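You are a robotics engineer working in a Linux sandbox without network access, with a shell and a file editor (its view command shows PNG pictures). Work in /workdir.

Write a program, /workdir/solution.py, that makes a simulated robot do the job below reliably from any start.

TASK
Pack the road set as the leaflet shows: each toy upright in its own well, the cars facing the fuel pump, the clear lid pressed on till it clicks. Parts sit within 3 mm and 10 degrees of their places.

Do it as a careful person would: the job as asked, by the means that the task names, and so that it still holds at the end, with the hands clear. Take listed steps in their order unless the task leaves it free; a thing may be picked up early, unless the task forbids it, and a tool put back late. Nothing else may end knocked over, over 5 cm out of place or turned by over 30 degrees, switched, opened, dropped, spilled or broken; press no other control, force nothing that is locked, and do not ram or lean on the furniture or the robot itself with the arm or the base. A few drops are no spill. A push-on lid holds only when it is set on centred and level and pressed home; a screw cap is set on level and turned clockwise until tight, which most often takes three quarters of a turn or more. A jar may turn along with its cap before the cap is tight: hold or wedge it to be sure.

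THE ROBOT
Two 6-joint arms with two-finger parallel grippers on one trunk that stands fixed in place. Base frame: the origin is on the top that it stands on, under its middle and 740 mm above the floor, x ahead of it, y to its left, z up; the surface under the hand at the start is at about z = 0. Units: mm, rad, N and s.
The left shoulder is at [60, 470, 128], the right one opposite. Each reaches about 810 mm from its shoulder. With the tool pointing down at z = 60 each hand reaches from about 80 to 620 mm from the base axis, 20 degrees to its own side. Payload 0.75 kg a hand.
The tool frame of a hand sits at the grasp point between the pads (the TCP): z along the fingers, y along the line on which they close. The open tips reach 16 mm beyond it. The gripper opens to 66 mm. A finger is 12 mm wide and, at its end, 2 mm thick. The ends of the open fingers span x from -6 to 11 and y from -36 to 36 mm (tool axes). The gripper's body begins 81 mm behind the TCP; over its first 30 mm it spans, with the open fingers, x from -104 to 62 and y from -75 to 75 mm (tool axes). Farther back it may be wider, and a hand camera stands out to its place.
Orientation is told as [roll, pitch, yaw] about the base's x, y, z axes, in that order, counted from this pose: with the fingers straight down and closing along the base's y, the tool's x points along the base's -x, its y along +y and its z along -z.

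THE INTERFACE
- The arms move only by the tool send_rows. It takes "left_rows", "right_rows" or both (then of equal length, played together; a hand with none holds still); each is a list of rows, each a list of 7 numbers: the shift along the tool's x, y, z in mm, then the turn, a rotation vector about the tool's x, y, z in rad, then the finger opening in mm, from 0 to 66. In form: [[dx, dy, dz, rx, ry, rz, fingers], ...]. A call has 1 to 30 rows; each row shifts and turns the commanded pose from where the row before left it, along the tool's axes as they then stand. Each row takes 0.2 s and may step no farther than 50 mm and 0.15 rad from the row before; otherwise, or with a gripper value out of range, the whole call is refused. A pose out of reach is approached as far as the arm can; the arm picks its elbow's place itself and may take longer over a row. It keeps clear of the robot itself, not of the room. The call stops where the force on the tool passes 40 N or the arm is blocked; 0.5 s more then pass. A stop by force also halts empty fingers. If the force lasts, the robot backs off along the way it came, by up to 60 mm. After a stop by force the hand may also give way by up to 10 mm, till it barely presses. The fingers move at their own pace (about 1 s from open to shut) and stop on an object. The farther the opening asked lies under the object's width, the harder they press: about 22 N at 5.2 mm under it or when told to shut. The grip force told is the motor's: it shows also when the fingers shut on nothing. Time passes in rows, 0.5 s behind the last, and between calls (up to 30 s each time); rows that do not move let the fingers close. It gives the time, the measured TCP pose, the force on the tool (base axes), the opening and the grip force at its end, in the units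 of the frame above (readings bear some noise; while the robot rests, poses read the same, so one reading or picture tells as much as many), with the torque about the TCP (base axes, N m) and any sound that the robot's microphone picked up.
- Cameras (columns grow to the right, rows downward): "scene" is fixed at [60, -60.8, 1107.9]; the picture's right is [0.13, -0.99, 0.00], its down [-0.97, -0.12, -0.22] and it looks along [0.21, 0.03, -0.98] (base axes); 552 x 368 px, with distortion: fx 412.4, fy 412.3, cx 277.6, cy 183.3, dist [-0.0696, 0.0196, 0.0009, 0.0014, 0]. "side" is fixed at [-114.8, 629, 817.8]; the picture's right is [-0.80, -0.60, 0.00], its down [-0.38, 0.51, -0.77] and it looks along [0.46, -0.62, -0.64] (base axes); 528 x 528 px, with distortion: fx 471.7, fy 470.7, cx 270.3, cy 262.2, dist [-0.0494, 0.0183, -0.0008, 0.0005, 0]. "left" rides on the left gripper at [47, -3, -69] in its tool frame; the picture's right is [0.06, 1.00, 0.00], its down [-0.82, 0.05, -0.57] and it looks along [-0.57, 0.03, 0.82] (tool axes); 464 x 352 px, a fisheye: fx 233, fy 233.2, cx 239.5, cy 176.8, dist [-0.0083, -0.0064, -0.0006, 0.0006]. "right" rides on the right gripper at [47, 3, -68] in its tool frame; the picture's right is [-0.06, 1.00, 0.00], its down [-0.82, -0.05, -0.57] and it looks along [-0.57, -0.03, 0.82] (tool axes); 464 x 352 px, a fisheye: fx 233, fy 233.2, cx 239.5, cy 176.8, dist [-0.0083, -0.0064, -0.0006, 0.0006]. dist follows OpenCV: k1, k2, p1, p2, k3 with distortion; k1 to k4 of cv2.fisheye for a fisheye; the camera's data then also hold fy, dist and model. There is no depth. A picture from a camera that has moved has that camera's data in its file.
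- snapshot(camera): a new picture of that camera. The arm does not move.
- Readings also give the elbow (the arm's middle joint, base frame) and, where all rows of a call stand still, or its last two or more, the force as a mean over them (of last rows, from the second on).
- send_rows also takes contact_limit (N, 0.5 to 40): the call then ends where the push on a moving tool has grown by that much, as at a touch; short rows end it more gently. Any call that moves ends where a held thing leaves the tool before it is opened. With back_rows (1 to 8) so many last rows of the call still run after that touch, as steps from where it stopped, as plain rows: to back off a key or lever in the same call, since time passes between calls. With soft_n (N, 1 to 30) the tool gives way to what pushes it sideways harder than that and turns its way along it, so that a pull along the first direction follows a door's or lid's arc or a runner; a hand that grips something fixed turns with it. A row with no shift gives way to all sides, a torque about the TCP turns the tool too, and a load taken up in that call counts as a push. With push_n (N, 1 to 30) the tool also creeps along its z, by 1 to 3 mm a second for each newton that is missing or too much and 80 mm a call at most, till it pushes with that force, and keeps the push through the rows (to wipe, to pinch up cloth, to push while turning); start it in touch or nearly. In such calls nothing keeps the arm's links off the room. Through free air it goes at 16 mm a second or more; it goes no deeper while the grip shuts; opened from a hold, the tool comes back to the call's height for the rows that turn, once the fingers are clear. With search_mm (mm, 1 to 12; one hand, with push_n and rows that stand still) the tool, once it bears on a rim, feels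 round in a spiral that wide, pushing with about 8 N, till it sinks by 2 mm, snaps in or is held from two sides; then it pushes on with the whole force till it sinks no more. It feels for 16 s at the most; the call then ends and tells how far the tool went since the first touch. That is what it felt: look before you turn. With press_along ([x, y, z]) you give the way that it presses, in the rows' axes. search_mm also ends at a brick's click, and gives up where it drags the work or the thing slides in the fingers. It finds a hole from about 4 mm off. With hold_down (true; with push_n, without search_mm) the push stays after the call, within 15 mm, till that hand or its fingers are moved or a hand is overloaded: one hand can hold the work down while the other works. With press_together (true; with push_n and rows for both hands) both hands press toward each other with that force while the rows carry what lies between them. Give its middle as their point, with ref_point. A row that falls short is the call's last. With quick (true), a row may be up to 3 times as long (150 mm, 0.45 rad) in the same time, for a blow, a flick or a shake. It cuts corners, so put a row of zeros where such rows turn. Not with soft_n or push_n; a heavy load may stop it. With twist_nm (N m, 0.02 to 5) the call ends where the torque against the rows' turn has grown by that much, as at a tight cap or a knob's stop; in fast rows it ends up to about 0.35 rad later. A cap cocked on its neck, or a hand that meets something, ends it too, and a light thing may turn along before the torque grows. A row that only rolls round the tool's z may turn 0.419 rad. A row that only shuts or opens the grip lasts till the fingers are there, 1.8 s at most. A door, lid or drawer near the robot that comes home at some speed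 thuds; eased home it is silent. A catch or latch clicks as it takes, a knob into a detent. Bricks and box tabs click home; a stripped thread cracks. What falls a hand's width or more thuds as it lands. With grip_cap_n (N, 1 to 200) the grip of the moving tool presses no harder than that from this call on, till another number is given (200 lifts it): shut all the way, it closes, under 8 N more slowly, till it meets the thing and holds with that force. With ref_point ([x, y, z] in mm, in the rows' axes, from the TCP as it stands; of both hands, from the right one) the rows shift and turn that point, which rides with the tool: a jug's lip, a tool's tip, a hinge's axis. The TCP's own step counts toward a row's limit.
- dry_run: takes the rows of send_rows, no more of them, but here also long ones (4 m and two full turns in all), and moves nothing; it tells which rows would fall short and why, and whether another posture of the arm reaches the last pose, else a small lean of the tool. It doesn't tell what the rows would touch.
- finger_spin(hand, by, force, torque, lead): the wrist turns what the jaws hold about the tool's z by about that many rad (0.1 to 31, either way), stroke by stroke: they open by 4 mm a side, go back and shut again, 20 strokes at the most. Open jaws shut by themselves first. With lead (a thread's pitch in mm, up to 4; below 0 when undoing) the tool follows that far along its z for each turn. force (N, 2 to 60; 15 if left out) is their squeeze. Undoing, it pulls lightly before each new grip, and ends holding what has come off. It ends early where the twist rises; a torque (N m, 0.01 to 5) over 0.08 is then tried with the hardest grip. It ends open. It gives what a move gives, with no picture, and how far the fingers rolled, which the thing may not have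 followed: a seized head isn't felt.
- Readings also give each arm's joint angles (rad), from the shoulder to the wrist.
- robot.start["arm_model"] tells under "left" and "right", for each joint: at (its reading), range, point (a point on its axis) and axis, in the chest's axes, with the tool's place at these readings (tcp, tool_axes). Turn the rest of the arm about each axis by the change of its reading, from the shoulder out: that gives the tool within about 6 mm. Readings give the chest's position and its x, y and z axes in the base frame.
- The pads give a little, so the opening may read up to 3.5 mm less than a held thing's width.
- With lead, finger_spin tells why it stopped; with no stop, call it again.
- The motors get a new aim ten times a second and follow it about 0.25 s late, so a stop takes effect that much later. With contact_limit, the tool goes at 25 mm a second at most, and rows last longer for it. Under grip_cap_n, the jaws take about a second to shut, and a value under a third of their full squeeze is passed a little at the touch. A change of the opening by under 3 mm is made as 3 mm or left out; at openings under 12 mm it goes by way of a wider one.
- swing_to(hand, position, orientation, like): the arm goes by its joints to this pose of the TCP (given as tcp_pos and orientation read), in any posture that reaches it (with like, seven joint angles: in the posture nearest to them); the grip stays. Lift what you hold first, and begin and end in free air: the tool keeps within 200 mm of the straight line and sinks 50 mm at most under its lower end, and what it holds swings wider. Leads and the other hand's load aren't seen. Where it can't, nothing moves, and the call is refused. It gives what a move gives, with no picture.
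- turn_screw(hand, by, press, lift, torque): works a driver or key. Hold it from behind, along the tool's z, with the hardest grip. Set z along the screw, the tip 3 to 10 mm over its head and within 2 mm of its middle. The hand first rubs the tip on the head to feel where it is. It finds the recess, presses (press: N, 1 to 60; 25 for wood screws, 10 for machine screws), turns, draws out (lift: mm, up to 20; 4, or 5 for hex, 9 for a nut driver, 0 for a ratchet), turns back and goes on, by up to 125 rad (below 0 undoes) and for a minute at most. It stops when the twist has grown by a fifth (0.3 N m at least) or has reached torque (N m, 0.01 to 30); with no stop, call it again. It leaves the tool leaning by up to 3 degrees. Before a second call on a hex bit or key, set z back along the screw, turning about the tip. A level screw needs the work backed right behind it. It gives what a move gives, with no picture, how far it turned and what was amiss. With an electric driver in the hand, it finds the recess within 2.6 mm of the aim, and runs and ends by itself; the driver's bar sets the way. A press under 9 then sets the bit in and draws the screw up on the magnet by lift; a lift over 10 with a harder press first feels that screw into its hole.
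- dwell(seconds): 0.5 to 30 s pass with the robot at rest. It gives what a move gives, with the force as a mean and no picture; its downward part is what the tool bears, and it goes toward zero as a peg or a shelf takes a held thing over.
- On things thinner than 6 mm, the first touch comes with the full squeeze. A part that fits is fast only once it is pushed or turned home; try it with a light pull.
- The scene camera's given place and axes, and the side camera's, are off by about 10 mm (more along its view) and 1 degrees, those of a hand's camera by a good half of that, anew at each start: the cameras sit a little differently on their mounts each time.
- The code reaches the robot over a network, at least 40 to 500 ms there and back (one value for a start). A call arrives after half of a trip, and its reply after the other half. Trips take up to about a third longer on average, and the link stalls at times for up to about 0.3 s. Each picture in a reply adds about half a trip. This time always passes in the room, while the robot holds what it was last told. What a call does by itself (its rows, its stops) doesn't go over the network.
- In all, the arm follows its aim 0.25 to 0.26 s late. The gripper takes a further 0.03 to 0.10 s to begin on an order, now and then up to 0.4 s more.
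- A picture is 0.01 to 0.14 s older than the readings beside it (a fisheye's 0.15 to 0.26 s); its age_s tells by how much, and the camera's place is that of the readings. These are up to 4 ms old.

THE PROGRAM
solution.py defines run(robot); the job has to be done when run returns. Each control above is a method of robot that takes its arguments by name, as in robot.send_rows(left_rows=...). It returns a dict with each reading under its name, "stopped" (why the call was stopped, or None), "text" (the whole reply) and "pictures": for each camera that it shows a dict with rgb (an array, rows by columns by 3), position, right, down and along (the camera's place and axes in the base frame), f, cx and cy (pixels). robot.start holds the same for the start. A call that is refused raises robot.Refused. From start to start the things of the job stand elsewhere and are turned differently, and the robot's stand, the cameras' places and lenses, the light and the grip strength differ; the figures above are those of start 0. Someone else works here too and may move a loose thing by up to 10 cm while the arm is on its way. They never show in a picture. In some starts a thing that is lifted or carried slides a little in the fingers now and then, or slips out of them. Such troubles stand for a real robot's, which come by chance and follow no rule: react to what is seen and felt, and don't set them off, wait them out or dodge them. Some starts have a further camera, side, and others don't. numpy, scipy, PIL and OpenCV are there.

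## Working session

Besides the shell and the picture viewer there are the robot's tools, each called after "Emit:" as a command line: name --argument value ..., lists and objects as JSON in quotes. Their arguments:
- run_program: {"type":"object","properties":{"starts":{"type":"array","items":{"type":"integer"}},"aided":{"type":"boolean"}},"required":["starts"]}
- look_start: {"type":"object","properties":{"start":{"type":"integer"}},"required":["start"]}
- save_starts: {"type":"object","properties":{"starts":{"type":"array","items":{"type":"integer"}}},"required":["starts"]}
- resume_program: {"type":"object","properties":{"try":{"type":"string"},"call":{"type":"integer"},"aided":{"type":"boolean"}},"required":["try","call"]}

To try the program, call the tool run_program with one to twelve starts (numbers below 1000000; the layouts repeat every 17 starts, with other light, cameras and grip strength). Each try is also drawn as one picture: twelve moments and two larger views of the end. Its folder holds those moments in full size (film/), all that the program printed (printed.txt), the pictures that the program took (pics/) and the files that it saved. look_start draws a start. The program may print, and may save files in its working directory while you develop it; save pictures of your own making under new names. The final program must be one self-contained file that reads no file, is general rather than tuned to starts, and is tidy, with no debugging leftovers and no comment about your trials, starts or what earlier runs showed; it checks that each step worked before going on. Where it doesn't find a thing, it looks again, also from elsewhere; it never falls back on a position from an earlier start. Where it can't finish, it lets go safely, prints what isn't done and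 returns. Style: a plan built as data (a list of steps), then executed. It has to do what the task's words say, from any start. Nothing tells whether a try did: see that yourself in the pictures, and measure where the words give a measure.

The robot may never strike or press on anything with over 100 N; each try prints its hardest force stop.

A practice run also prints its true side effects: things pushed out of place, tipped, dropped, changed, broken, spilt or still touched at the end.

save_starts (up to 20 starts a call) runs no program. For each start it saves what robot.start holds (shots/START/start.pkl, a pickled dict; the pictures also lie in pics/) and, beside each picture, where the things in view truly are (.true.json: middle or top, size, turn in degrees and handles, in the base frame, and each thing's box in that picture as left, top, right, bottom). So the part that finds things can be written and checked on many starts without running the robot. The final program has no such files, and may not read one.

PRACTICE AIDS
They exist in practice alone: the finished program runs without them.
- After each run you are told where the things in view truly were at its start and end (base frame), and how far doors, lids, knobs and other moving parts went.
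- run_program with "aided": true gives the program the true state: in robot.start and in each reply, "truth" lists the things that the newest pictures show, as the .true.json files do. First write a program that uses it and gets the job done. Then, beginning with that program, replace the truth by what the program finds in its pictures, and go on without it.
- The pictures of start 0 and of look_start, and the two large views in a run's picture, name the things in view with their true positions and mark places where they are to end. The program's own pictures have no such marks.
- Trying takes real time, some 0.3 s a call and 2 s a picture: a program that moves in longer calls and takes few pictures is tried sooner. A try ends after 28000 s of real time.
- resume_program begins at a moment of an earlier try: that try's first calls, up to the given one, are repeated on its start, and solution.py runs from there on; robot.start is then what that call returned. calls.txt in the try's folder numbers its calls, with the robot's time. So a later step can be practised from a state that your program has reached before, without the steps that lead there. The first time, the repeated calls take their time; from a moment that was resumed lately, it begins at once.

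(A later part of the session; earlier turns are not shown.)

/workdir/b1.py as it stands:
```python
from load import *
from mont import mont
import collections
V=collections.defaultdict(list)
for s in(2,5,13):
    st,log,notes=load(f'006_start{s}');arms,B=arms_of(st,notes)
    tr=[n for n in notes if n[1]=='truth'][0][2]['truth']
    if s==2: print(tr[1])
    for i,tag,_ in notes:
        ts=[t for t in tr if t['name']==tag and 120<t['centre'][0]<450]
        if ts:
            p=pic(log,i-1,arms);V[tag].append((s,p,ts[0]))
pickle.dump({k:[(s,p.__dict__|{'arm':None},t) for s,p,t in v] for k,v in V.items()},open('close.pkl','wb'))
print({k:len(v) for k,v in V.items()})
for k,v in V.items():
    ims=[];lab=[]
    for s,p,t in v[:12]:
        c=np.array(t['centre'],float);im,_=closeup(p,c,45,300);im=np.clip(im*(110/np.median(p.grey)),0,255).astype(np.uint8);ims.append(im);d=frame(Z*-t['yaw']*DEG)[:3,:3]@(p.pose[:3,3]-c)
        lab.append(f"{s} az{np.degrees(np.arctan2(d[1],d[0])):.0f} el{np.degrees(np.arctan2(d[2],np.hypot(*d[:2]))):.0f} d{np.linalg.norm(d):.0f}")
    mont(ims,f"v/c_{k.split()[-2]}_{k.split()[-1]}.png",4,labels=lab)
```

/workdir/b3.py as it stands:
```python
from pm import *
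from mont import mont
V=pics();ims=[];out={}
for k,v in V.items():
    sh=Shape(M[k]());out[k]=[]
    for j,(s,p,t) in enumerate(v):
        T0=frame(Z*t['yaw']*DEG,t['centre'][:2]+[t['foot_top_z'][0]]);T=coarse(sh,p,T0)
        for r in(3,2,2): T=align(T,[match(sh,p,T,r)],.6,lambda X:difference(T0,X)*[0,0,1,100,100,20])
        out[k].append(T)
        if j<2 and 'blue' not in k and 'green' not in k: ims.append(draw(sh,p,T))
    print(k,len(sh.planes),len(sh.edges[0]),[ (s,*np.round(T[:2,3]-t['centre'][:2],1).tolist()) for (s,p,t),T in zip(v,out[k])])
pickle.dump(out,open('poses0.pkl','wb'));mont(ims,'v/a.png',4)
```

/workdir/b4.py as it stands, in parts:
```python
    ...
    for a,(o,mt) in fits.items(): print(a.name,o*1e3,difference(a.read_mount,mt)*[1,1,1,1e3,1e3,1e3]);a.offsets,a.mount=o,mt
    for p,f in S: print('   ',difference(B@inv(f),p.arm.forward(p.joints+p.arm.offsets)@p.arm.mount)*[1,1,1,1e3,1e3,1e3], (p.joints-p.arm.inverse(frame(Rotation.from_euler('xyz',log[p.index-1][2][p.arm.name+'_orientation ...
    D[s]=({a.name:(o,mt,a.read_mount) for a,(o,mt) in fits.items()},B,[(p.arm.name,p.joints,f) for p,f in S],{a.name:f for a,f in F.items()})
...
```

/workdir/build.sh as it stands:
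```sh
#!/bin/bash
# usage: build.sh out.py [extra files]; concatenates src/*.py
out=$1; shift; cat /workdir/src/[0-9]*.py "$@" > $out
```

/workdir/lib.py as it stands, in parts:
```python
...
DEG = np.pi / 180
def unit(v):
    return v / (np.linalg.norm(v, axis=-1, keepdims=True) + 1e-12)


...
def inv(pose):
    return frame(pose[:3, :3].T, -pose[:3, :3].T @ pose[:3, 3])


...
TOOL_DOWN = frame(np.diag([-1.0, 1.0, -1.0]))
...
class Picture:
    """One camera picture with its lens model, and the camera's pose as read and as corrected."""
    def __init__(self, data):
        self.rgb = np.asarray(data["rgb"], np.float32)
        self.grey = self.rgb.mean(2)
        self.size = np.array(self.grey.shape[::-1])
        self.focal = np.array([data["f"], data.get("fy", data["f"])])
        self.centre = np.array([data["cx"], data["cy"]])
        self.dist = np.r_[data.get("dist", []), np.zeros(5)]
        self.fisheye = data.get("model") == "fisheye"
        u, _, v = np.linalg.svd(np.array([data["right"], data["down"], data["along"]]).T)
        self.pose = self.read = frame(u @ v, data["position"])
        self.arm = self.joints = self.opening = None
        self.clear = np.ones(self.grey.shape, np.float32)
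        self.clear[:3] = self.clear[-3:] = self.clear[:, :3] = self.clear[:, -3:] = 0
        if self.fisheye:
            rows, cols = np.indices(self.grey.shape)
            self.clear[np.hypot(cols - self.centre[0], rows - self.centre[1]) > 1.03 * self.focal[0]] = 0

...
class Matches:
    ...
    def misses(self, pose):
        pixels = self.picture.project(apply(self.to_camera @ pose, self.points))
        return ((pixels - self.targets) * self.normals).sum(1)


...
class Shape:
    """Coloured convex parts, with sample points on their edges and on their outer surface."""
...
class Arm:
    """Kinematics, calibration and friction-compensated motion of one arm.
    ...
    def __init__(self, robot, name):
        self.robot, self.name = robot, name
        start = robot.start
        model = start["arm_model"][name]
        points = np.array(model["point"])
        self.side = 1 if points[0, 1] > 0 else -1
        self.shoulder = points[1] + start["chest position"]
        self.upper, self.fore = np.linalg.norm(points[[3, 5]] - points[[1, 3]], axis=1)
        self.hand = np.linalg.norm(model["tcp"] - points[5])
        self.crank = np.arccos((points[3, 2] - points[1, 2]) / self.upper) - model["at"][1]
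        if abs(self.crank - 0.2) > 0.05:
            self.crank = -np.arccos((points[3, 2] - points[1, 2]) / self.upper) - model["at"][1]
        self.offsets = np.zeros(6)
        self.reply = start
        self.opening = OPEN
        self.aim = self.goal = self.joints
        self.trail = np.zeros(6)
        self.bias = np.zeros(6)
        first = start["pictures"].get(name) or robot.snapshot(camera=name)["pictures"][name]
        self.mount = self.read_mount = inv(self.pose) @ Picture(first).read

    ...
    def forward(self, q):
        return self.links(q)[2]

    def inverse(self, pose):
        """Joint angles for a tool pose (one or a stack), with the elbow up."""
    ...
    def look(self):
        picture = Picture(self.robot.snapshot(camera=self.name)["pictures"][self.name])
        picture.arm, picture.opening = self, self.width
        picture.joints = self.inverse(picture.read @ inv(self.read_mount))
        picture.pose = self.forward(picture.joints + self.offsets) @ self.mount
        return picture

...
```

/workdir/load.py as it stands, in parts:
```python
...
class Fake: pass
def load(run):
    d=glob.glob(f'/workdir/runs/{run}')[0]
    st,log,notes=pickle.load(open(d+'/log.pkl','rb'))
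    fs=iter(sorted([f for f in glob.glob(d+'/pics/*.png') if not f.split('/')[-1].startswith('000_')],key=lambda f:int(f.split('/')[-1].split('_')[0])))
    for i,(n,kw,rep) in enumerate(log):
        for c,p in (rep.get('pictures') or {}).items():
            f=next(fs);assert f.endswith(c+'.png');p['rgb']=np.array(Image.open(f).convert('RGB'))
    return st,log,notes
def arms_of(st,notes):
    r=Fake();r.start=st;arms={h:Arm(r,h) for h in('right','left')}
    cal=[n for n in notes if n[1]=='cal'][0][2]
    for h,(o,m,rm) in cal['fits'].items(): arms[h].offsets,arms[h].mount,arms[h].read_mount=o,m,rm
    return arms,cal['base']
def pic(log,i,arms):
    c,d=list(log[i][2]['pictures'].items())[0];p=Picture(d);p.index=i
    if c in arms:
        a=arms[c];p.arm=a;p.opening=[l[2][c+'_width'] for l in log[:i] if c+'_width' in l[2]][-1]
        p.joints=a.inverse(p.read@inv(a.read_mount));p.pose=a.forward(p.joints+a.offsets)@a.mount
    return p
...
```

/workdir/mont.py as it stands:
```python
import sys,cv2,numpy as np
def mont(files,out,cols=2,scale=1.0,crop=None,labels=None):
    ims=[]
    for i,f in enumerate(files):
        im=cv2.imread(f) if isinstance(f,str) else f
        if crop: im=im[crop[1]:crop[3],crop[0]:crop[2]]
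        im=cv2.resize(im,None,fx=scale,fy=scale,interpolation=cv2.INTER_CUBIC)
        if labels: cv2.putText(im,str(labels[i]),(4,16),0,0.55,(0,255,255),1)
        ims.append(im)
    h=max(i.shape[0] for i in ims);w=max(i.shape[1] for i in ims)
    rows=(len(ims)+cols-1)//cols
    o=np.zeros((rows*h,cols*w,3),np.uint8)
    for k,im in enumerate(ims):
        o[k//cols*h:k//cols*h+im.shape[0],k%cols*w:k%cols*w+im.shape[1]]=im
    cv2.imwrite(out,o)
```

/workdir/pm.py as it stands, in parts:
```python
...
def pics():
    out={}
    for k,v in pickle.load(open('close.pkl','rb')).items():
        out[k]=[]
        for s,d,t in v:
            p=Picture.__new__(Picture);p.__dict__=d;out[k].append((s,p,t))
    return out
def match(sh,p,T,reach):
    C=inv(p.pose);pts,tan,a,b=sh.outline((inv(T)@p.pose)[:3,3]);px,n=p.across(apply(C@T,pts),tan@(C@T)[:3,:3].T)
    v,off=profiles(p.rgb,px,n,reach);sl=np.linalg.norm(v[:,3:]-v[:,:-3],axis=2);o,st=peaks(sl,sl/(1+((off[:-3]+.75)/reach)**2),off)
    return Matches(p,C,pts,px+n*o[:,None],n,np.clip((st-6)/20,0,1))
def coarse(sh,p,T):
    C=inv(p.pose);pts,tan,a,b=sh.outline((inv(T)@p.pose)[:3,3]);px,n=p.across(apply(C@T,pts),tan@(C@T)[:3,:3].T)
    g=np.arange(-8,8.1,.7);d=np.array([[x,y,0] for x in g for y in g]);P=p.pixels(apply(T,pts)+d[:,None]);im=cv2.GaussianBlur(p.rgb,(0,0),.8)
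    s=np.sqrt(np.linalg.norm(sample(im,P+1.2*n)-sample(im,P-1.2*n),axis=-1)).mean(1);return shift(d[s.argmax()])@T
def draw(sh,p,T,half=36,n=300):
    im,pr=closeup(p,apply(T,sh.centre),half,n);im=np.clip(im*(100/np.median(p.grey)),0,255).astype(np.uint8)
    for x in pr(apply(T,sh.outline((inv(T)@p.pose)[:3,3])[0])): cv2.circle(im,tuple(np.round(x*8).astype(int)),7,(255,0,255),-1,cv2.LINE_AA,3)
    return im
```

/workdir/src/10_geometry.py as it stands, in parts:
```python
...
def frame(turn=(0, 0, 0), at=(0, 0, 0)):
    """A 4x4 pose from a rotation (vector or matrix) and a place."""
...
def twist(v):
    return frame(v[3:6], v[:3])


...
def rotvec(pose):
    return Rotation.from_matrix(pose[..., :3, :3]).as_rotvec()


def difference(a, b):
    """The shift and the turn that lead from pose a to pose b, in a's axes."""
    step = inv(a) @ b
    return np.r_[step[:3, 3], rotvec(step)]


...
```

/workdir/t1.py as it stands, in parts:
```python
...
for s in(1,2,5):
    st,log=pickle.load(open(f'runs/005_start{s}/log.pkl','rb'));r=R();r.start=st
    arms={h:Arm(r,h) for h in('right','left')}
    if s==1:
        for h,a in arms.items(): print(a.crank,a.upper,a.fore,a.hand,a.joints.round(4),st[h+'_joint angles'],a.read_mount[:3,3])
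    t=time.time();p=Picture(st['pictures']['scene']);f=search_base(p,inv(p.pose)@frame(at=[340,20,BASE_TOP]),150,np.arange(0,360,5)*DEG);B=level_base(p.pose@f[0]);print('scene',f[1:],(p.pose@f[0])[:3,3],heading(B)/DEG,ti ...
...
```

```bash
cd /workdir; cat > b5.py <<'E'
from load import *
tool=lambda r,h:frame(Rotation.from_euler('xyz',r[h+'_orientation']).as_matrix(),r[h+'_tcp_pos'])@TOOL_DOWN
for s in(1,2,5):
    st,log=pickle.load(open(f'runs/005_start{s}/log.pkl','rb'))
    for h in('right','left'):
      for tag in('cal','fing'):
        idx=[i for i in range(len(log)) if log[i].get('pictures') and h in log[i]['pictures'] and log[i]['tag']==tag]
        Ms=[inv(tool(log[i-1],h))@Picture(log[i]['pictures'][h]).read for i in idx]
        v=np.array([np.r_[M[:3,3],rotvec(M@inv(Ms[-1]))*1e3] for M in Ms]);print(s,h,tag,v.mean(0),v.std(0))
        if tag=='fing' and s==2:
            for i,M in zip(idx,Ms): print('    ',log[i-1]['time'],log[i-1][h+'_tcp_pos'],log[i-1][h+'_joint angles'],log[i]['pictures'][h]['position'],M[:3,3])
print(repr(log[idx[0]]['pictures'][h]['right'].tolist()),log[idx[0]]['pictures'][h]['position'].tolist())
E
python b5.py
```

```text
1 right cal [ 47.1    2.62 -68.42   0.36  -0.99   1.1 ] [0.3  0.17 0.15 0.63 0.71 0.71]
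1 right fing [ 47.28   2.61 -68.5    0.32  -0.37   0.12] [0.1  0.1  0.06 0.27 0.46 0.51]
1 left cal [ 47.45  -3.25 -68.7   -0.1   -0.    -0.33] [0.51 0.61 0.24 0.91 0.58 0.5 ]
1 left fing [ 47.34  -3.84 -68.74  -0.27   0.63   0.02] [0.1  0.11 0.13 0.24 0.5  0.13]
2 right cal [ 46.75   3.05 -68.34   1.22  -0.63  -0.47] [0.34 0.37 0.18 1.15 0.73 0.71]
2 right fing [ 46.64   3.25 -68.34   0.52   0.6   -0.73] [0.07 0.13 0.07 0.58 0.5  0.6 ]
     83.3 [342.4, -51.6, 104.7] [0.977, 0.564, 0.0, 1.159, -0.003, 1.431, -0.41] [331.1 -96.1 173.6] [ 46.63   3.34 -68.33]
     85.7 [341.5, -52.2, 101.6] [0.979, 0.569, 0.0, 1.159, -0.002, 1.435, -0.41] [330.7 -96.2 171. ] [ 46.67   3.15 -68.41]
     88.0 [341.3, -52.2, 101.3] [0.979, 0.571, 0.0, 1.159, -0.002, 1.435, -0.412] [330.6 -96.2 170.7] [ 46.66   3.05 -68.42]
     90.2 [341.4, -52.3, 101.2] [0.979, 0.571, 0.0, 1.161, -0.002, 1.435, -0.412] [330.4 -96.1 170.5] [ 46.51   3.38 -68.32]
     92.5 [341.2, -52.3, 101.0] [0.979, 0.571, 0.0, 1.161, -0.002, 1.435, -0.412] [330.3 -96.2 170.3] [ 46.72   3.35 -68.22]
2 left cal [ 45.93  -2.55 -68.64  -0.83  -0.93  -0.72] [0.55 0.73 0.34 0.84 1.07 0.59]
2 left fing [ 45.87  -2.04 -68.81  -0.4    0.91  -0.27] [0.16 0.11 0.12 0.5  0.63 0.32]
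     156.4 [339.1, 91.5, 106.8] [0.935, 0.438, 0.0, 1.361, 0.0, 1.358, -0.456] [329.5 135.7 176.1] [ 46.03  -2.02 -68.74]
     158.7 [339.0, 91.9, 106.2] [0.935, 0.438, 0.0, 1.363, 0.0, 1.356, -0.459] [329.6 135.8 175.6] [ 45.84  -1.97 -68.75]
     160.9 [339.1, 91.9, 105.3] [0.935, 0.44, 0.0, 1.363, 0.0, 1.356, -0.459] [329.7 135.5 174.9] [ 45.68  -2.16 -68.86]
     163.2 [338.8, 92.4, 104.9] [0.935, 0.44, 0.0, 1.363, 0.0, 1.36, -0.459] [329.5 136.2 174.8] [ 46.07  -2.17 -69.02]
     165.5 [339.1, 91.8, 103.7] [0.935, 0.44, 0.0, 1.368, 0.0, 1.349, -0.459] [329.8 135.6 173. ] [ 45.72  -1.89 -68.66]
5 right cal [ 47.08   2.35 -68.41   0.51   0.63   1.07] [0.4  0.2  0.15 0.63 0.68 0.63]
5 right fing [ 47.04   2.25 -68.41   0.6    0.41  -0.29] [0.12 0.1  0.18 0.71 0.46 0.53]
5 left cal [ 47.34  -3.96 -68.61  -0.45   0.35   0.59] [0.76 0.25 0.2  0.44 0.63 0.35]
5 left fing [ 46.9   -4.18 -68.85  -0.25  -0.33   0.25] [0.12 0.1  0.08 0.52 0.53 0.27]
[0.971, 0.2392, -0.0035] [329.2, 136.8, 175.3]
```

```bash
cd /workdir; cat > b5.py <<'E'
from load import *
tool=lambda r,h:frame(Rotation.from_euler('xyz',r[h+'_orientation']).as_matrix(),r[h+'_tcp_pos'])@TOOL_DOWN
def go(st,pairs,h):
    r=Fake();r.start=st;a=Arm(r,h)
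    T=[tool(x,h) for x,_ in pairs];C=[Picture(p).read for _,p in pairs]
    A=np.vstack([np.c_[t[:3,:3],np.eye(3)] for t in T]);b=np.concatenate([c[:3,3]-t[:3,3] for t,c in zip(T,C)]);x=np.linalg.lstsq(A,b,rcond=None)[0]
    print(h,'cam-tool',x,(A@x-b).std(),end=' | ')
    Q=[np.delete(x[h+'_joint angles'],2) if 0 else np.array(x[h+'_joint angles']) for x,_ in pairs]
    Q=[np.array([q[0],q[1],q[3],q[4],q[5],q[6]])*([-1,1,1,-1,1,-1] if h=='left' else 1) for q in Q]
    d=np.array([t[:3,3]-a.forward(q)[:3,3] for t,q in zip(T,Q)]);print('tool-fk',d.mean(0),d.std(0))
for s in(1,2,5):
    st,log=pickle.load(open(f'runs/005_start{s}/log.pkl','rb'))
    for h in('right','left'):
        go(st,[(log[i-1],log[i]['pictures'][h]) for i in range(len(log)) if log[i].get('pictures') and h in log[i]['pictures'] and log[i]['tag']=='cal'],h)
for s in(2,5,13):
    st,log,notes=load(f'006_start{s}')
    for h in('right','left'):
        go(st,[(log[i-1][2],log[i][2]['pictures'][h]) for i in range(len(log)) if log[i][0]=='snapshot' and log[i][1]['camera']==h],h)
print(log[6][2]['pictures']['right']['position'],log[5][2]['chest position'], st['chest position'],st['chest axes'])
E
python b5.py
```

```text
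right cam-tool [ 47.08   2.85 -68.54   0.34  -0.1   -0.13] 0.1423546281944891 | tool-fk [ 0.1   0.13 -0.13] [0.22 0.17 0.37]
left cam-tool [ 46.99  -2.73 -68.56  -1.06   0.13   0.06] 0.11901301049282353 | tool-fk [ 0.02 -0.05 -0.06] [0.16 0.3  0.28]
right cam-tool [ 47.05   2.82 -68.49  -0.23   0.57  -0.07] 0.14295602649729736 | tool-fk [-0.15 -0.09 -0.09] [0.28 0.29 0.3 ]
left cam-tool [ 46.9   -2.87 -68.45   1.05  -0.89   0.31] 0.12878880749569468 | tool-fk [ 0.01 -0.21 -0.23] [0.28 0.21 0.24]
right cam-tool [ 47.1    2.8  -68.54   0.58  -0.05  -0.11] 0.17186236290353957 | tool-fk [0.02 0.05 0.11] [0.22 0.23 0.32]
left cam-tool [ 47.08  -2.81 -68.38  -1.36  -0.38   0.26] 0.14586225453731258 | tool-fk [ 0.14 -0.12  0.18] [0.28 0.17 0.24]
right cam-tool [ 47.17   2.85 -68.35  -0.29   0.55   0.09] 0.1746534068992011 | tool-fk [-0.16 -0.11 -0.01] [0.3  0.25 0.25]
left cam-tool [ 47.09  -2.84 -68.39   1.07  -1.     0.47] 0.13585065403485275 | tool-fk [-0.02 -0.07 -0.29] [0.31 0.3  0.32]
right cam-tool [ 47.16   2.85 -68.23   0.55  -0.03   0.18] 0.21751566270015038 | tool-fk [-0.01 -0.01  0.13] [0.25 0.21 0.31]
left cam-tool [ 47.04  -2.86 -68.67  -1.27  -0.37   0.19] 0.14315686987817658 | tool-fk [-0.01  0.08  0.07] [0.22 0.25 0.28]
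right cam-tool [ 46.93   2.84 -68.63   0.33   0.42  -0.23] 0.16060179946658204 | tool-fk [-0.04  0.02  0.07] [0.25 0.28 0.26]
left cam-tool [ 47.07  -2.79 -68.32  -0.35  -1.12   0.5 ] 0.15145525302527252 | tool-fk [ 0.01  0.09 -0.01] [0.29 0.26 0.33]
[ 289.1 -105.3  249.6] [-0.0, -0.1, 128.0] [-0.0, -0.1, 128.0] [[1.0, 0.0, 0.0], [0.0, 1.0, 0.0], [0.0, 0.0, 1.0]]
```

```bash
cd /workdir
python - <<'E'
s=open('src/40_arm.py').read()
s=s.replace("""        picture.joints = self.inverse(picture.read @ inv(self.read_mount))
        picture.pose = self.forward(picture.joints + self.offsets) @ self.mount
""","""        picture.joints, picture.pose = self.joints - self.offsets, self.pose @ self.mount
""")
s=s.replace("""        self.crank = np.arccos((points[3, 2] - points[1, 2]) / self.upper) - model["at"][1]
        if abs(self.crank - 0.2) > 0.05:
            self.crank = -np.arccos((points[3, 2] - points[1, 2]) / self.upper) - model["at"][1]
""","""        self.crank = np.arctan2((points[3] - points[1]) @ unit((points[5] - points[1]) * [1, 1, 0]),
                                points[3, 2] - points[1, 2]) - model["at"][1]
""")
open('src/40_arm.py','w').write(s)
s=open('load.py').read()
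s=s.replace("p.joints=a.inverse(p.read@inv(a.read_mount));","a.reply=[l[2] for l in log[:i] if c+'_width' in l[2]][-1];p.joints=a.joints-a.offsets;")
open('load.py','w').write(s)
s=open('b4.py').read()
s=s.replace(", (p.joints-p.arm.inverse(frame(Rotation.from_euler('xyz',log[p.index-1][2][p.arm.name+'_orientation']).as_matrix(),log[p.index-1][2][p.arm.name+'_tcp_pos'])@TOOL_DOWN))*1e3","").replace("for p,f in S: print","for p,f in S[:12*(s==2)]: print")
open('b4.py','w').write(s)
E
./build.sh lib.py; python b4.py; python - <<'E'
from load import *
for s in range(17):
    r=Fake();r.start=pickle.load(open(f'shots/{s}/start.pkl','rb'));print([round(Arm(r,h).crank,4) for h in('left','right')],end='')
E
```

```text
490 1.0; 612 1.0; 646 0.99; 509 1.0; 606 1.0; 598 0.99; 398 1.0; 497 1.0; 613 0.99; 489 1.0; 488 1.0; 570 0.99; 
 [353.94  20.54] -90.56484947423706 [0.72 0.47 0.4  0.63 0.67 0.54 1.14 0.82 0.85 0.43 0.61 0.56]
right [-24.98  -5.97  -4.5   64.09  25.75 -45.33] [-2.58 -0.34 -7.67 12.56 -2.7   0.3 ]
left [-11.47  -5.81   7.42  17.   -23.36  15.52] [ -3.96   3.59  -0.81  -8.8   -8.21 -11.11]
    [-0.59 -0.71 -0.22 -4.63  0.88  1.1 ]
    [ 0.58  0.52 -0.07  2.21 -0.91 -1.08]
    [ 0.46  0.24 -0.19  1.18 -1.06 -1.66]
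    [ 0.41 -0.55  0.31 -1.56  0.55  3.16]
    [-0.67  0.91 -0.41  3.5  -1.2  -0.09]
    [-0.98 -0.42 -0.46 -1.54  0.89 -0.8 ]
    [ 0.69 -1.56  0.36 -5.31  1.82 -3.42]
    [-0.64  1.36  0.52  3.89  0.83 -0.6 ]
    [-0.9  -1.04  0.27  0.59 -4.27  2.12]
    [-0.58  0.27  0.62  0.3  -1.03 -1.2 ]
    [ 0.79  0.44 -0.63  1.85  0.23  2.06]
    [ 0.03 -0.2  -1.16 -1.69  1.39  0.7 ]
381 1.0; 579 1.0; 650 0.99; 426 0.99; 364 1.0; 511 0.98; 452 1.0; 575 1.0; 544 1.0; 533 1.0; 350 1.0; 612 0.99; 
 [356.16  16.43] -90.63034521917199 [0.91 0.77 0.45 0.63 0.67 0.35 0.44 0.53 0.5  0.59 0.63 0.36]
right [ -5.99   3.54  -7.61 -16.53  23.27 -16.92] [-4.37  7.5   2.17 -2.59  1.23 -4.57]
left [ -8.33   2.1   -8.38  -7.25 -28.63 -12.1 ] [-6.9   8.36  8.47  3.17  7.16  0.73]
326 0.99; 495 0.96; 581 0.94; 413 0.96; 376 0.95; 368 0.89; 556 0.99; 374 0.93; 640 0.98; 567 0.98; 491 1.0; 486 0.97; 
 [356.86  89.29] -8.836590157582865 [0.58 0.61 0.38 0.57 0.68 0.55 0.38 0.38 0.31 0.7  0.66 0.42]
right [ 10.03  -4.13  -7.28  -5.84  -0.17 -17.94] [  2.1   -2.28   2.03 -16.71   1.27   0.71]
left [-8.07 -4.74  0.64 28.19  4.41  1.41] [10.18 -2.41  4.57  0.82  3.34  3.27]
[np.float64(0.1961), np.float64(0.196)][np.float64(0.1961), np.float64(0.1958)][np.float64(0.1958), np.float64(0.1959)][np.float64(0.1959), np.float64(0.196)][np.float64(0.1961), np.float64(0.1958)][np.float64(0.196), np.float64(0.196)][np.float64(0.1957), np.float64(0.1961)][np.float64(0.1961), np.float64(0.1961)][np.float64(0.1958), np.float64(0.1959)][np.float64(0.1958), np.float64(0.1961)][np.float64(0.1961), np.float64(0.196)][np.float64(0.1959), np.float64(0.1961)][np.float64(0.1959), np.float64(0.1959)][np.float64(0.196), np.float64(0.196)][np.float64(0.1959), np.float64(0.196)][np.float64(0.1957), np.float64(0.196)][np.float64(0.1961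), np.float64(0.1962)]
```

```bash
cd /workdir; python - <<'E'
s=open('b1.py').read()
s=s.replace("arms,B=arms_of(st,notes)\n","arms,B=arms_of(st,notes)\n    for h,(o,m,rm) in pickle.load(open('cal6.pkl','rb'))[s][0].items(): arms[h].offsets,arms[h].mount=o,m\n")
s=s[:s.index("print({k")]
open('b1.py','w').write(s)
E
python b1.py >/dev/null; python b3.py
```

```text
traffic cone 84 964 [(2, 2.5, 1.7), (2, -2.9, 7.8), (2, -8.5, 1.3), (2, -2.1, -4.3), (13, 1.0, 7.2), (13, -6.7, -3.8), (13, 7.1, 6.2), (13, -5.5, -1.8)]
stop sign 72 657 [(2, -3.2, -1.3), (2, -0.0, -0.2), (2, 1.9, 7.4), (2, -3.7, 3.0), (5, 5.7, 1.5), (5, -0.1, -3.1), (5, 2.2, -4.8)]
road barrier 60 748 [(2, 1.0, 0.4), (2, -2.6, 3.3), (2, -9.7, 3.2), (2, -2.3, -1.7), (13, 1.0, 0.1), (13, 0.2, 3.8), (13, -6.3, 3.4), (13, -0.6, 0.3)]
toy drum 78 888 [(2, -2.2, 3.4), (2, -2.7, -3.6), (2, 1.3, 1.0), (5, -2.2, -7.3), (5, 3.2, -5.6), (5, -0.3, -3.4), (5, -3.1, -3.9), (13, -4.0, 2.6), (13, -0.2, -2.2), (13, 1.8, 1.2), (13, 1.2, 7.4)]
traffic light 110 768 [(2, -4.4, 2.3), (2, -2.2, -1.3), (2, 0.0, 1.1), (2, -2.0, 3.4), (5, -2.1, -3.3), (5, -2.1, -4.2), (5, -0.5, -4.0), (5, -0.6, -2.8)]
little red car 94 1116 [(2, -3.5, 2.2), (2, -2.4, -0.5), (13, 1.2, 2.3), (13, -1.9, 1.9), (13, 0.7, -1.0), (13, 3.9, -0.7)]
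little blue car 94 1116 [(2, -2.0, 2.0), (2, 0.1, -0.3), (2, 1.2, 1.6), (2, -0.6, 4.0)]
fuel pump 76 776 [(2, -1.7, 3.8), (2, -4.1, 2.3), (2, -1.5, 0.4), (2, 1.9, 0.7), (5, 1.1, -1.2), (5, -0.0, -0.4), (5, -1.5, -1.1), (13, -2.1, 2.4), (13, 2.3, -1.5), (13, 1.6, 2.3)]
arrow sign 77 681 [(5, 0.1, -10.5), (5, 6.5, -3.7), (5, -1.9, 2.1)]
little green car 94 1116 [(13, -2.0, 3.1)]
```

View /workdir/v/a.png

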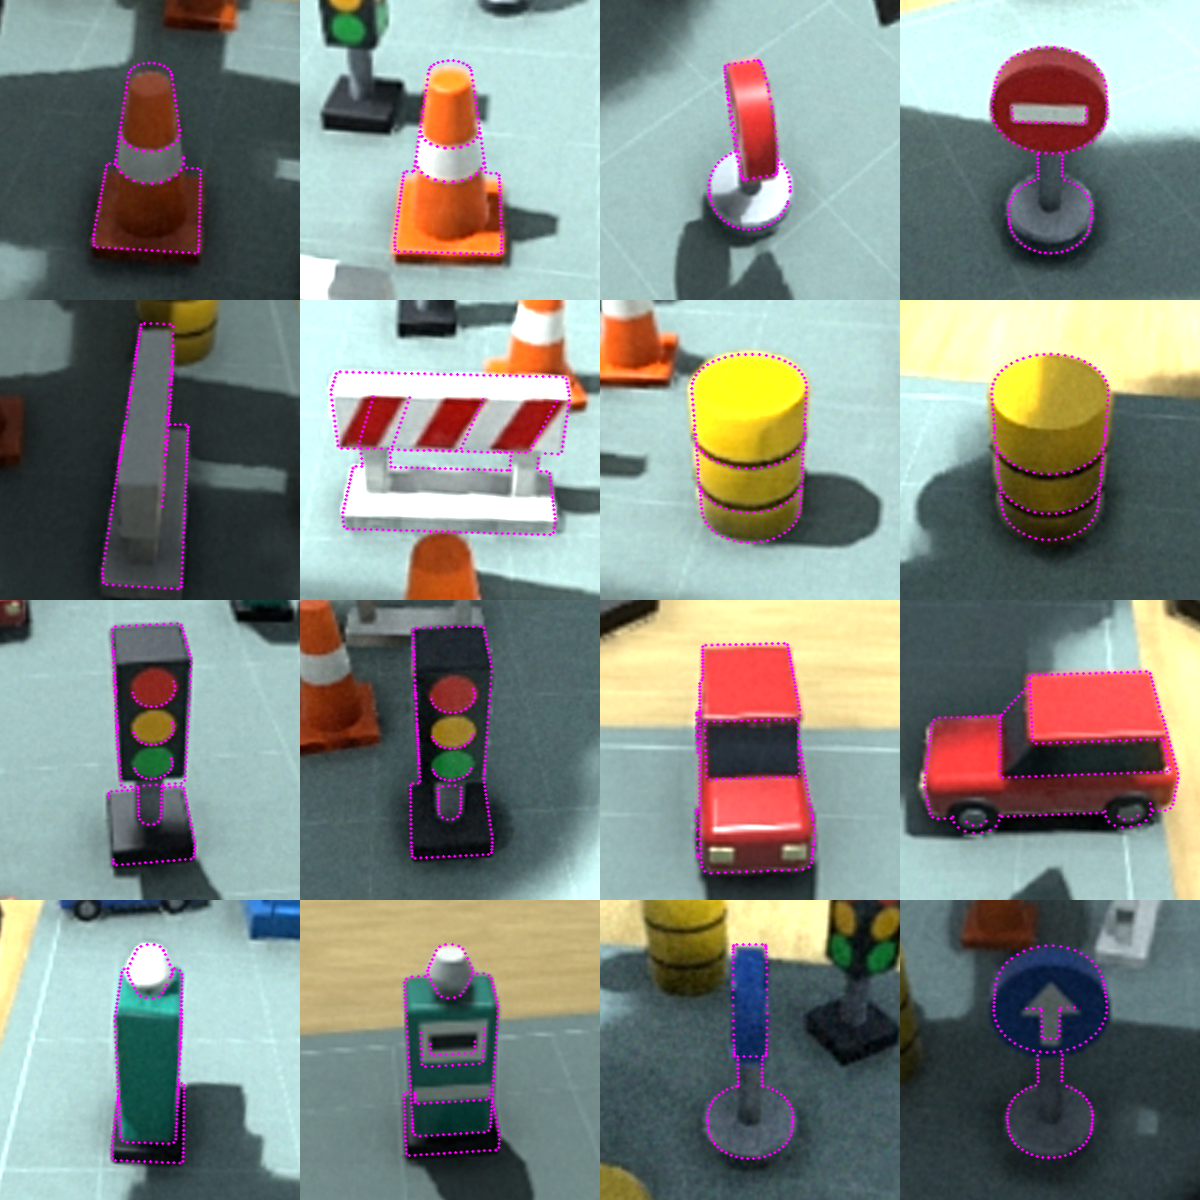

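```bash
cd /workdir; cat > b6.py <<'E'
from pm import *
from mont import mont
import inspect,sys
V=pics();P0=pickle.load(open('poses0.pkl','rb'))
def weights(sh):
    W=[];Pt=[];o=0;n=sum(map(len,sh.parts))
    for hull in sh.hulls:
        for face,others in enumerate(hull.neighbors):
            for corner,other in enumerate(others):
                if other>face and abs(hull.equations[face]-hull.equations[other]).max()>1e-4:
                    i,j=np.delete(hull.simplices[face],corner);a,b=hull.points[[i,j]];c=int(round(np.linalg.norm(b-a)/sh.spacing))
                    for k in range(c):
                        w=np.zeros(n);w[o+i]=1-(k+.5)/c;w[o+j]=(k+.5)/c;W.append(w);Pt.append(a+(b-a)*(k+.5)/c)
        o+=len(hull.points)
    return np.array(W),np.array(Pt)
FIX={'traffic cone':'w','toy drum':'h','stop sign':'r','arrow sign':'r','road barrier':'l w','traffic light':'w','fuel pump':'l w','little red car':'l ww'}
out={};ims=[]
for k in FIX:
    f=M[k];par={n:p.default for n,p in inspect.signature(f).parameters.items() if n!='c'};par0=dict(par);free=[n for n in par if n not in FIX[k].split()]
    ks=[k] if 'car' not in k else ['little red car','little blue car','little green car']
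    views=[(s,p,t,T,kk) for kk in ks for (s,p,t),T in zip(V[kk],P0[kk])];Ts=[v[3] for v in views]
    if k=='traffic cone': par.update(h=42.5,r0=9.5,r1=4.3)
    if k=='road barrier': par.update(s0=-24,sp=17.3,sw=8.7)
    for it in range(7):
        sh=Shape(f(**par),1.0);W,Pt=weights(sh);V0=np.vstack(sh.parts)
        dV=[(np.vstack([x for _,x in f(**(par|{n:par[n]+.01}))])-V0)/.01 for n in free]
        A=[];b=[];sc=[]
        for j,(s,p,t,_,_) in enumerate(views):
            T0=frame(Z*t['yaw']*DEG,t['centre'][:2]+[t['foot_top_z'][0]]);pr=lambda X:difference(T0,X)*[0,0,.15,100,100,20]
            if it in(0,2): Ts[j]=coarse(sh,p,Ts[j])
            m=match(sh,p,Ts[j],3 if it<4 else 2);w=W[cdist(m.points,Pt).argmin(1)];r=m.misses(Ts[j]);wt=np.sqrt(m.weights/(1+(r/(.7 if it<4 else .4))**2));sc.append(np.mean(abs(r)<.5))
            J=np.zeros((len(r)+6,len(free)+6*len(views)));res=lambda X:np.r_[m.misses(X)*wt,pr(X)];r0=res(Ts[j]);pts=m.points
            for a in range(6): J[:,len(free)+6*j+a]=(res(Ts[j]@twist(np.eye(6)[a]*1e-4))-r0)/1e-4
            for a,d in enumerate(dV): m.points=pts+w@d*1e-3;J[:,a]=(res(Ts[j])-r0)/1e-3
            A.append(J);b.append(r0)
        A.append(np.eye(len(free),J.shape[1])*.7);b.append([.7*(par[n]-par0[n]) for n in free])
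        x=-np.linalg.lstsq(np.vstack(A),np.concatenate(b),rcond=None)[0]
        for n,d in zip(free,x): par[n]+=d
        Ts=[T@twist(x[len(free)+6*j:][:6]) for j,T in enumerate(Ts)]
    print(k,', '.join(f'{n}={v:.1f}' for n,v in par.items()),np.array(sc));print('   dz',np.array([T[2,3]-v[2]['foot_top_z'][0] for T,v in zip(Ts,views)]).round(1))
    out[k]=(par,[(v[0],v[1].index,v[4],v[2],inv(v[1].pose)@T,v[1].joints,c) for v,T,c in zip(views,Ts,sc)])
    sh=Shape(f(**par));ims+=[draw(sh,views[j][1],Ts[j]) for j in((1,2) if 'arrow' in k else(3,2))]
pickle.dump(out,open('dims.pkl','wb'));mont(ims,'v/a.png',4)
E
python b6.py
```

```text
traffic cone w=26.0, f=1.9, r0=10.1, r1=4.7, a=18.3, b=27.8, h=40.7 [0.78 0.82 0.81 0.77 0.36 0.44 0.44 0.4 ]
   dz [ 4.2  4.6  1.8  5.5 -0.3  1.3  4.5 -2.6]
toy drum r=13.5, a=13.4, b=27.0, t=0.9, h=38.0 [0.82 0.71 0.77 0.8  0.75 0.53 0.62 0.62 0.69 0.47 0.79]
   dz [ 0.7 -0.9 -0.5 -1.6 -2.  -0.4 -3.9  0.1 -0.   1.3  0.2]
stop sign rf=11.5, f=3.5, rp=3.1, r=12.5, t=7.0, z=40.7, bl=16.2, bh=5.4 [0.59 0.7  0.6  0.7  0.77 0.69 0.69]
   dz [ 1.7  4.2  1.5  5.6 -0.4  4.6  3.8]
arrow sign rf=11.5, f=1.4, rp=3.0, r=12.5, t=6.7, z=38.1, a=3.9, lo=-8.6, m=0.1, b=6.0, hi=9.0 [0.64 0.76 0.83]
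   dz [5.5 6.5 5.1]
road barrier l=52.0, w=18.0, f=4.6, px=18.0, pw=5.6, pl=5.8, L=51.5, t=7.8, lo=21.8, h=36.9, s0=-22.6, sw=6.1, sl=7.4, sp=17.3 [0.88 0.75 0.59 0.89 0.7  0.84 0.79 0.83]
   dz [4.4 5.1 1.9 5.1 4.7 4.6 3.6 5.1]
traffic light w=21.0, f=6.0, rp=3.6, s=14.8, lo=27.2, h=58.8, r=4.8, z0=32.9, dz=10.0 [0.9  0.83 0.9  0.94 0.85 0.89 0.92 0.89]
   dz [3.3 2.3 2.2 2.9 1.6 1.3 1.8 1.3]
fuel pump l=24.0, w=18.0, f=6.2, L=19.9, W=13.7, h=45.8, g=5.5, g0=3.1, top=55.3, pw=14.5, p0=31.2, p1=40.0, dw=10.4, d0=34.9, d1=36.4, sw=18.8, s0=18.7, s1=21.3 [0.79 0.86 0.7  0.79 0.49 0.8  0.75 0.69 0.52 0.77]
   dz [1.6 2.2 1.8 0.8 1.5 1.5 2.  2.8 0.6 0.7]
little red car l=58.0, w=24.5, b0=3.3, b1=16.7, cw=21.2, r0=-25.7, r1=-23.9, f0=11.3, f1=4.6, c1=28.5, h=28.5, rw=22.1, wx=18.4, wr=5.7, ww=26.0, hub=3.3, bv=2.4 [0.67 0.81 0.65 0.81 0.7  0.53 0.67 0.8  0.63 0.83 0.77]
   dz [3.2 2.2 1.1 2.  0.6 1.1 4.3 2.3 1.7 1.6 0.7]
```

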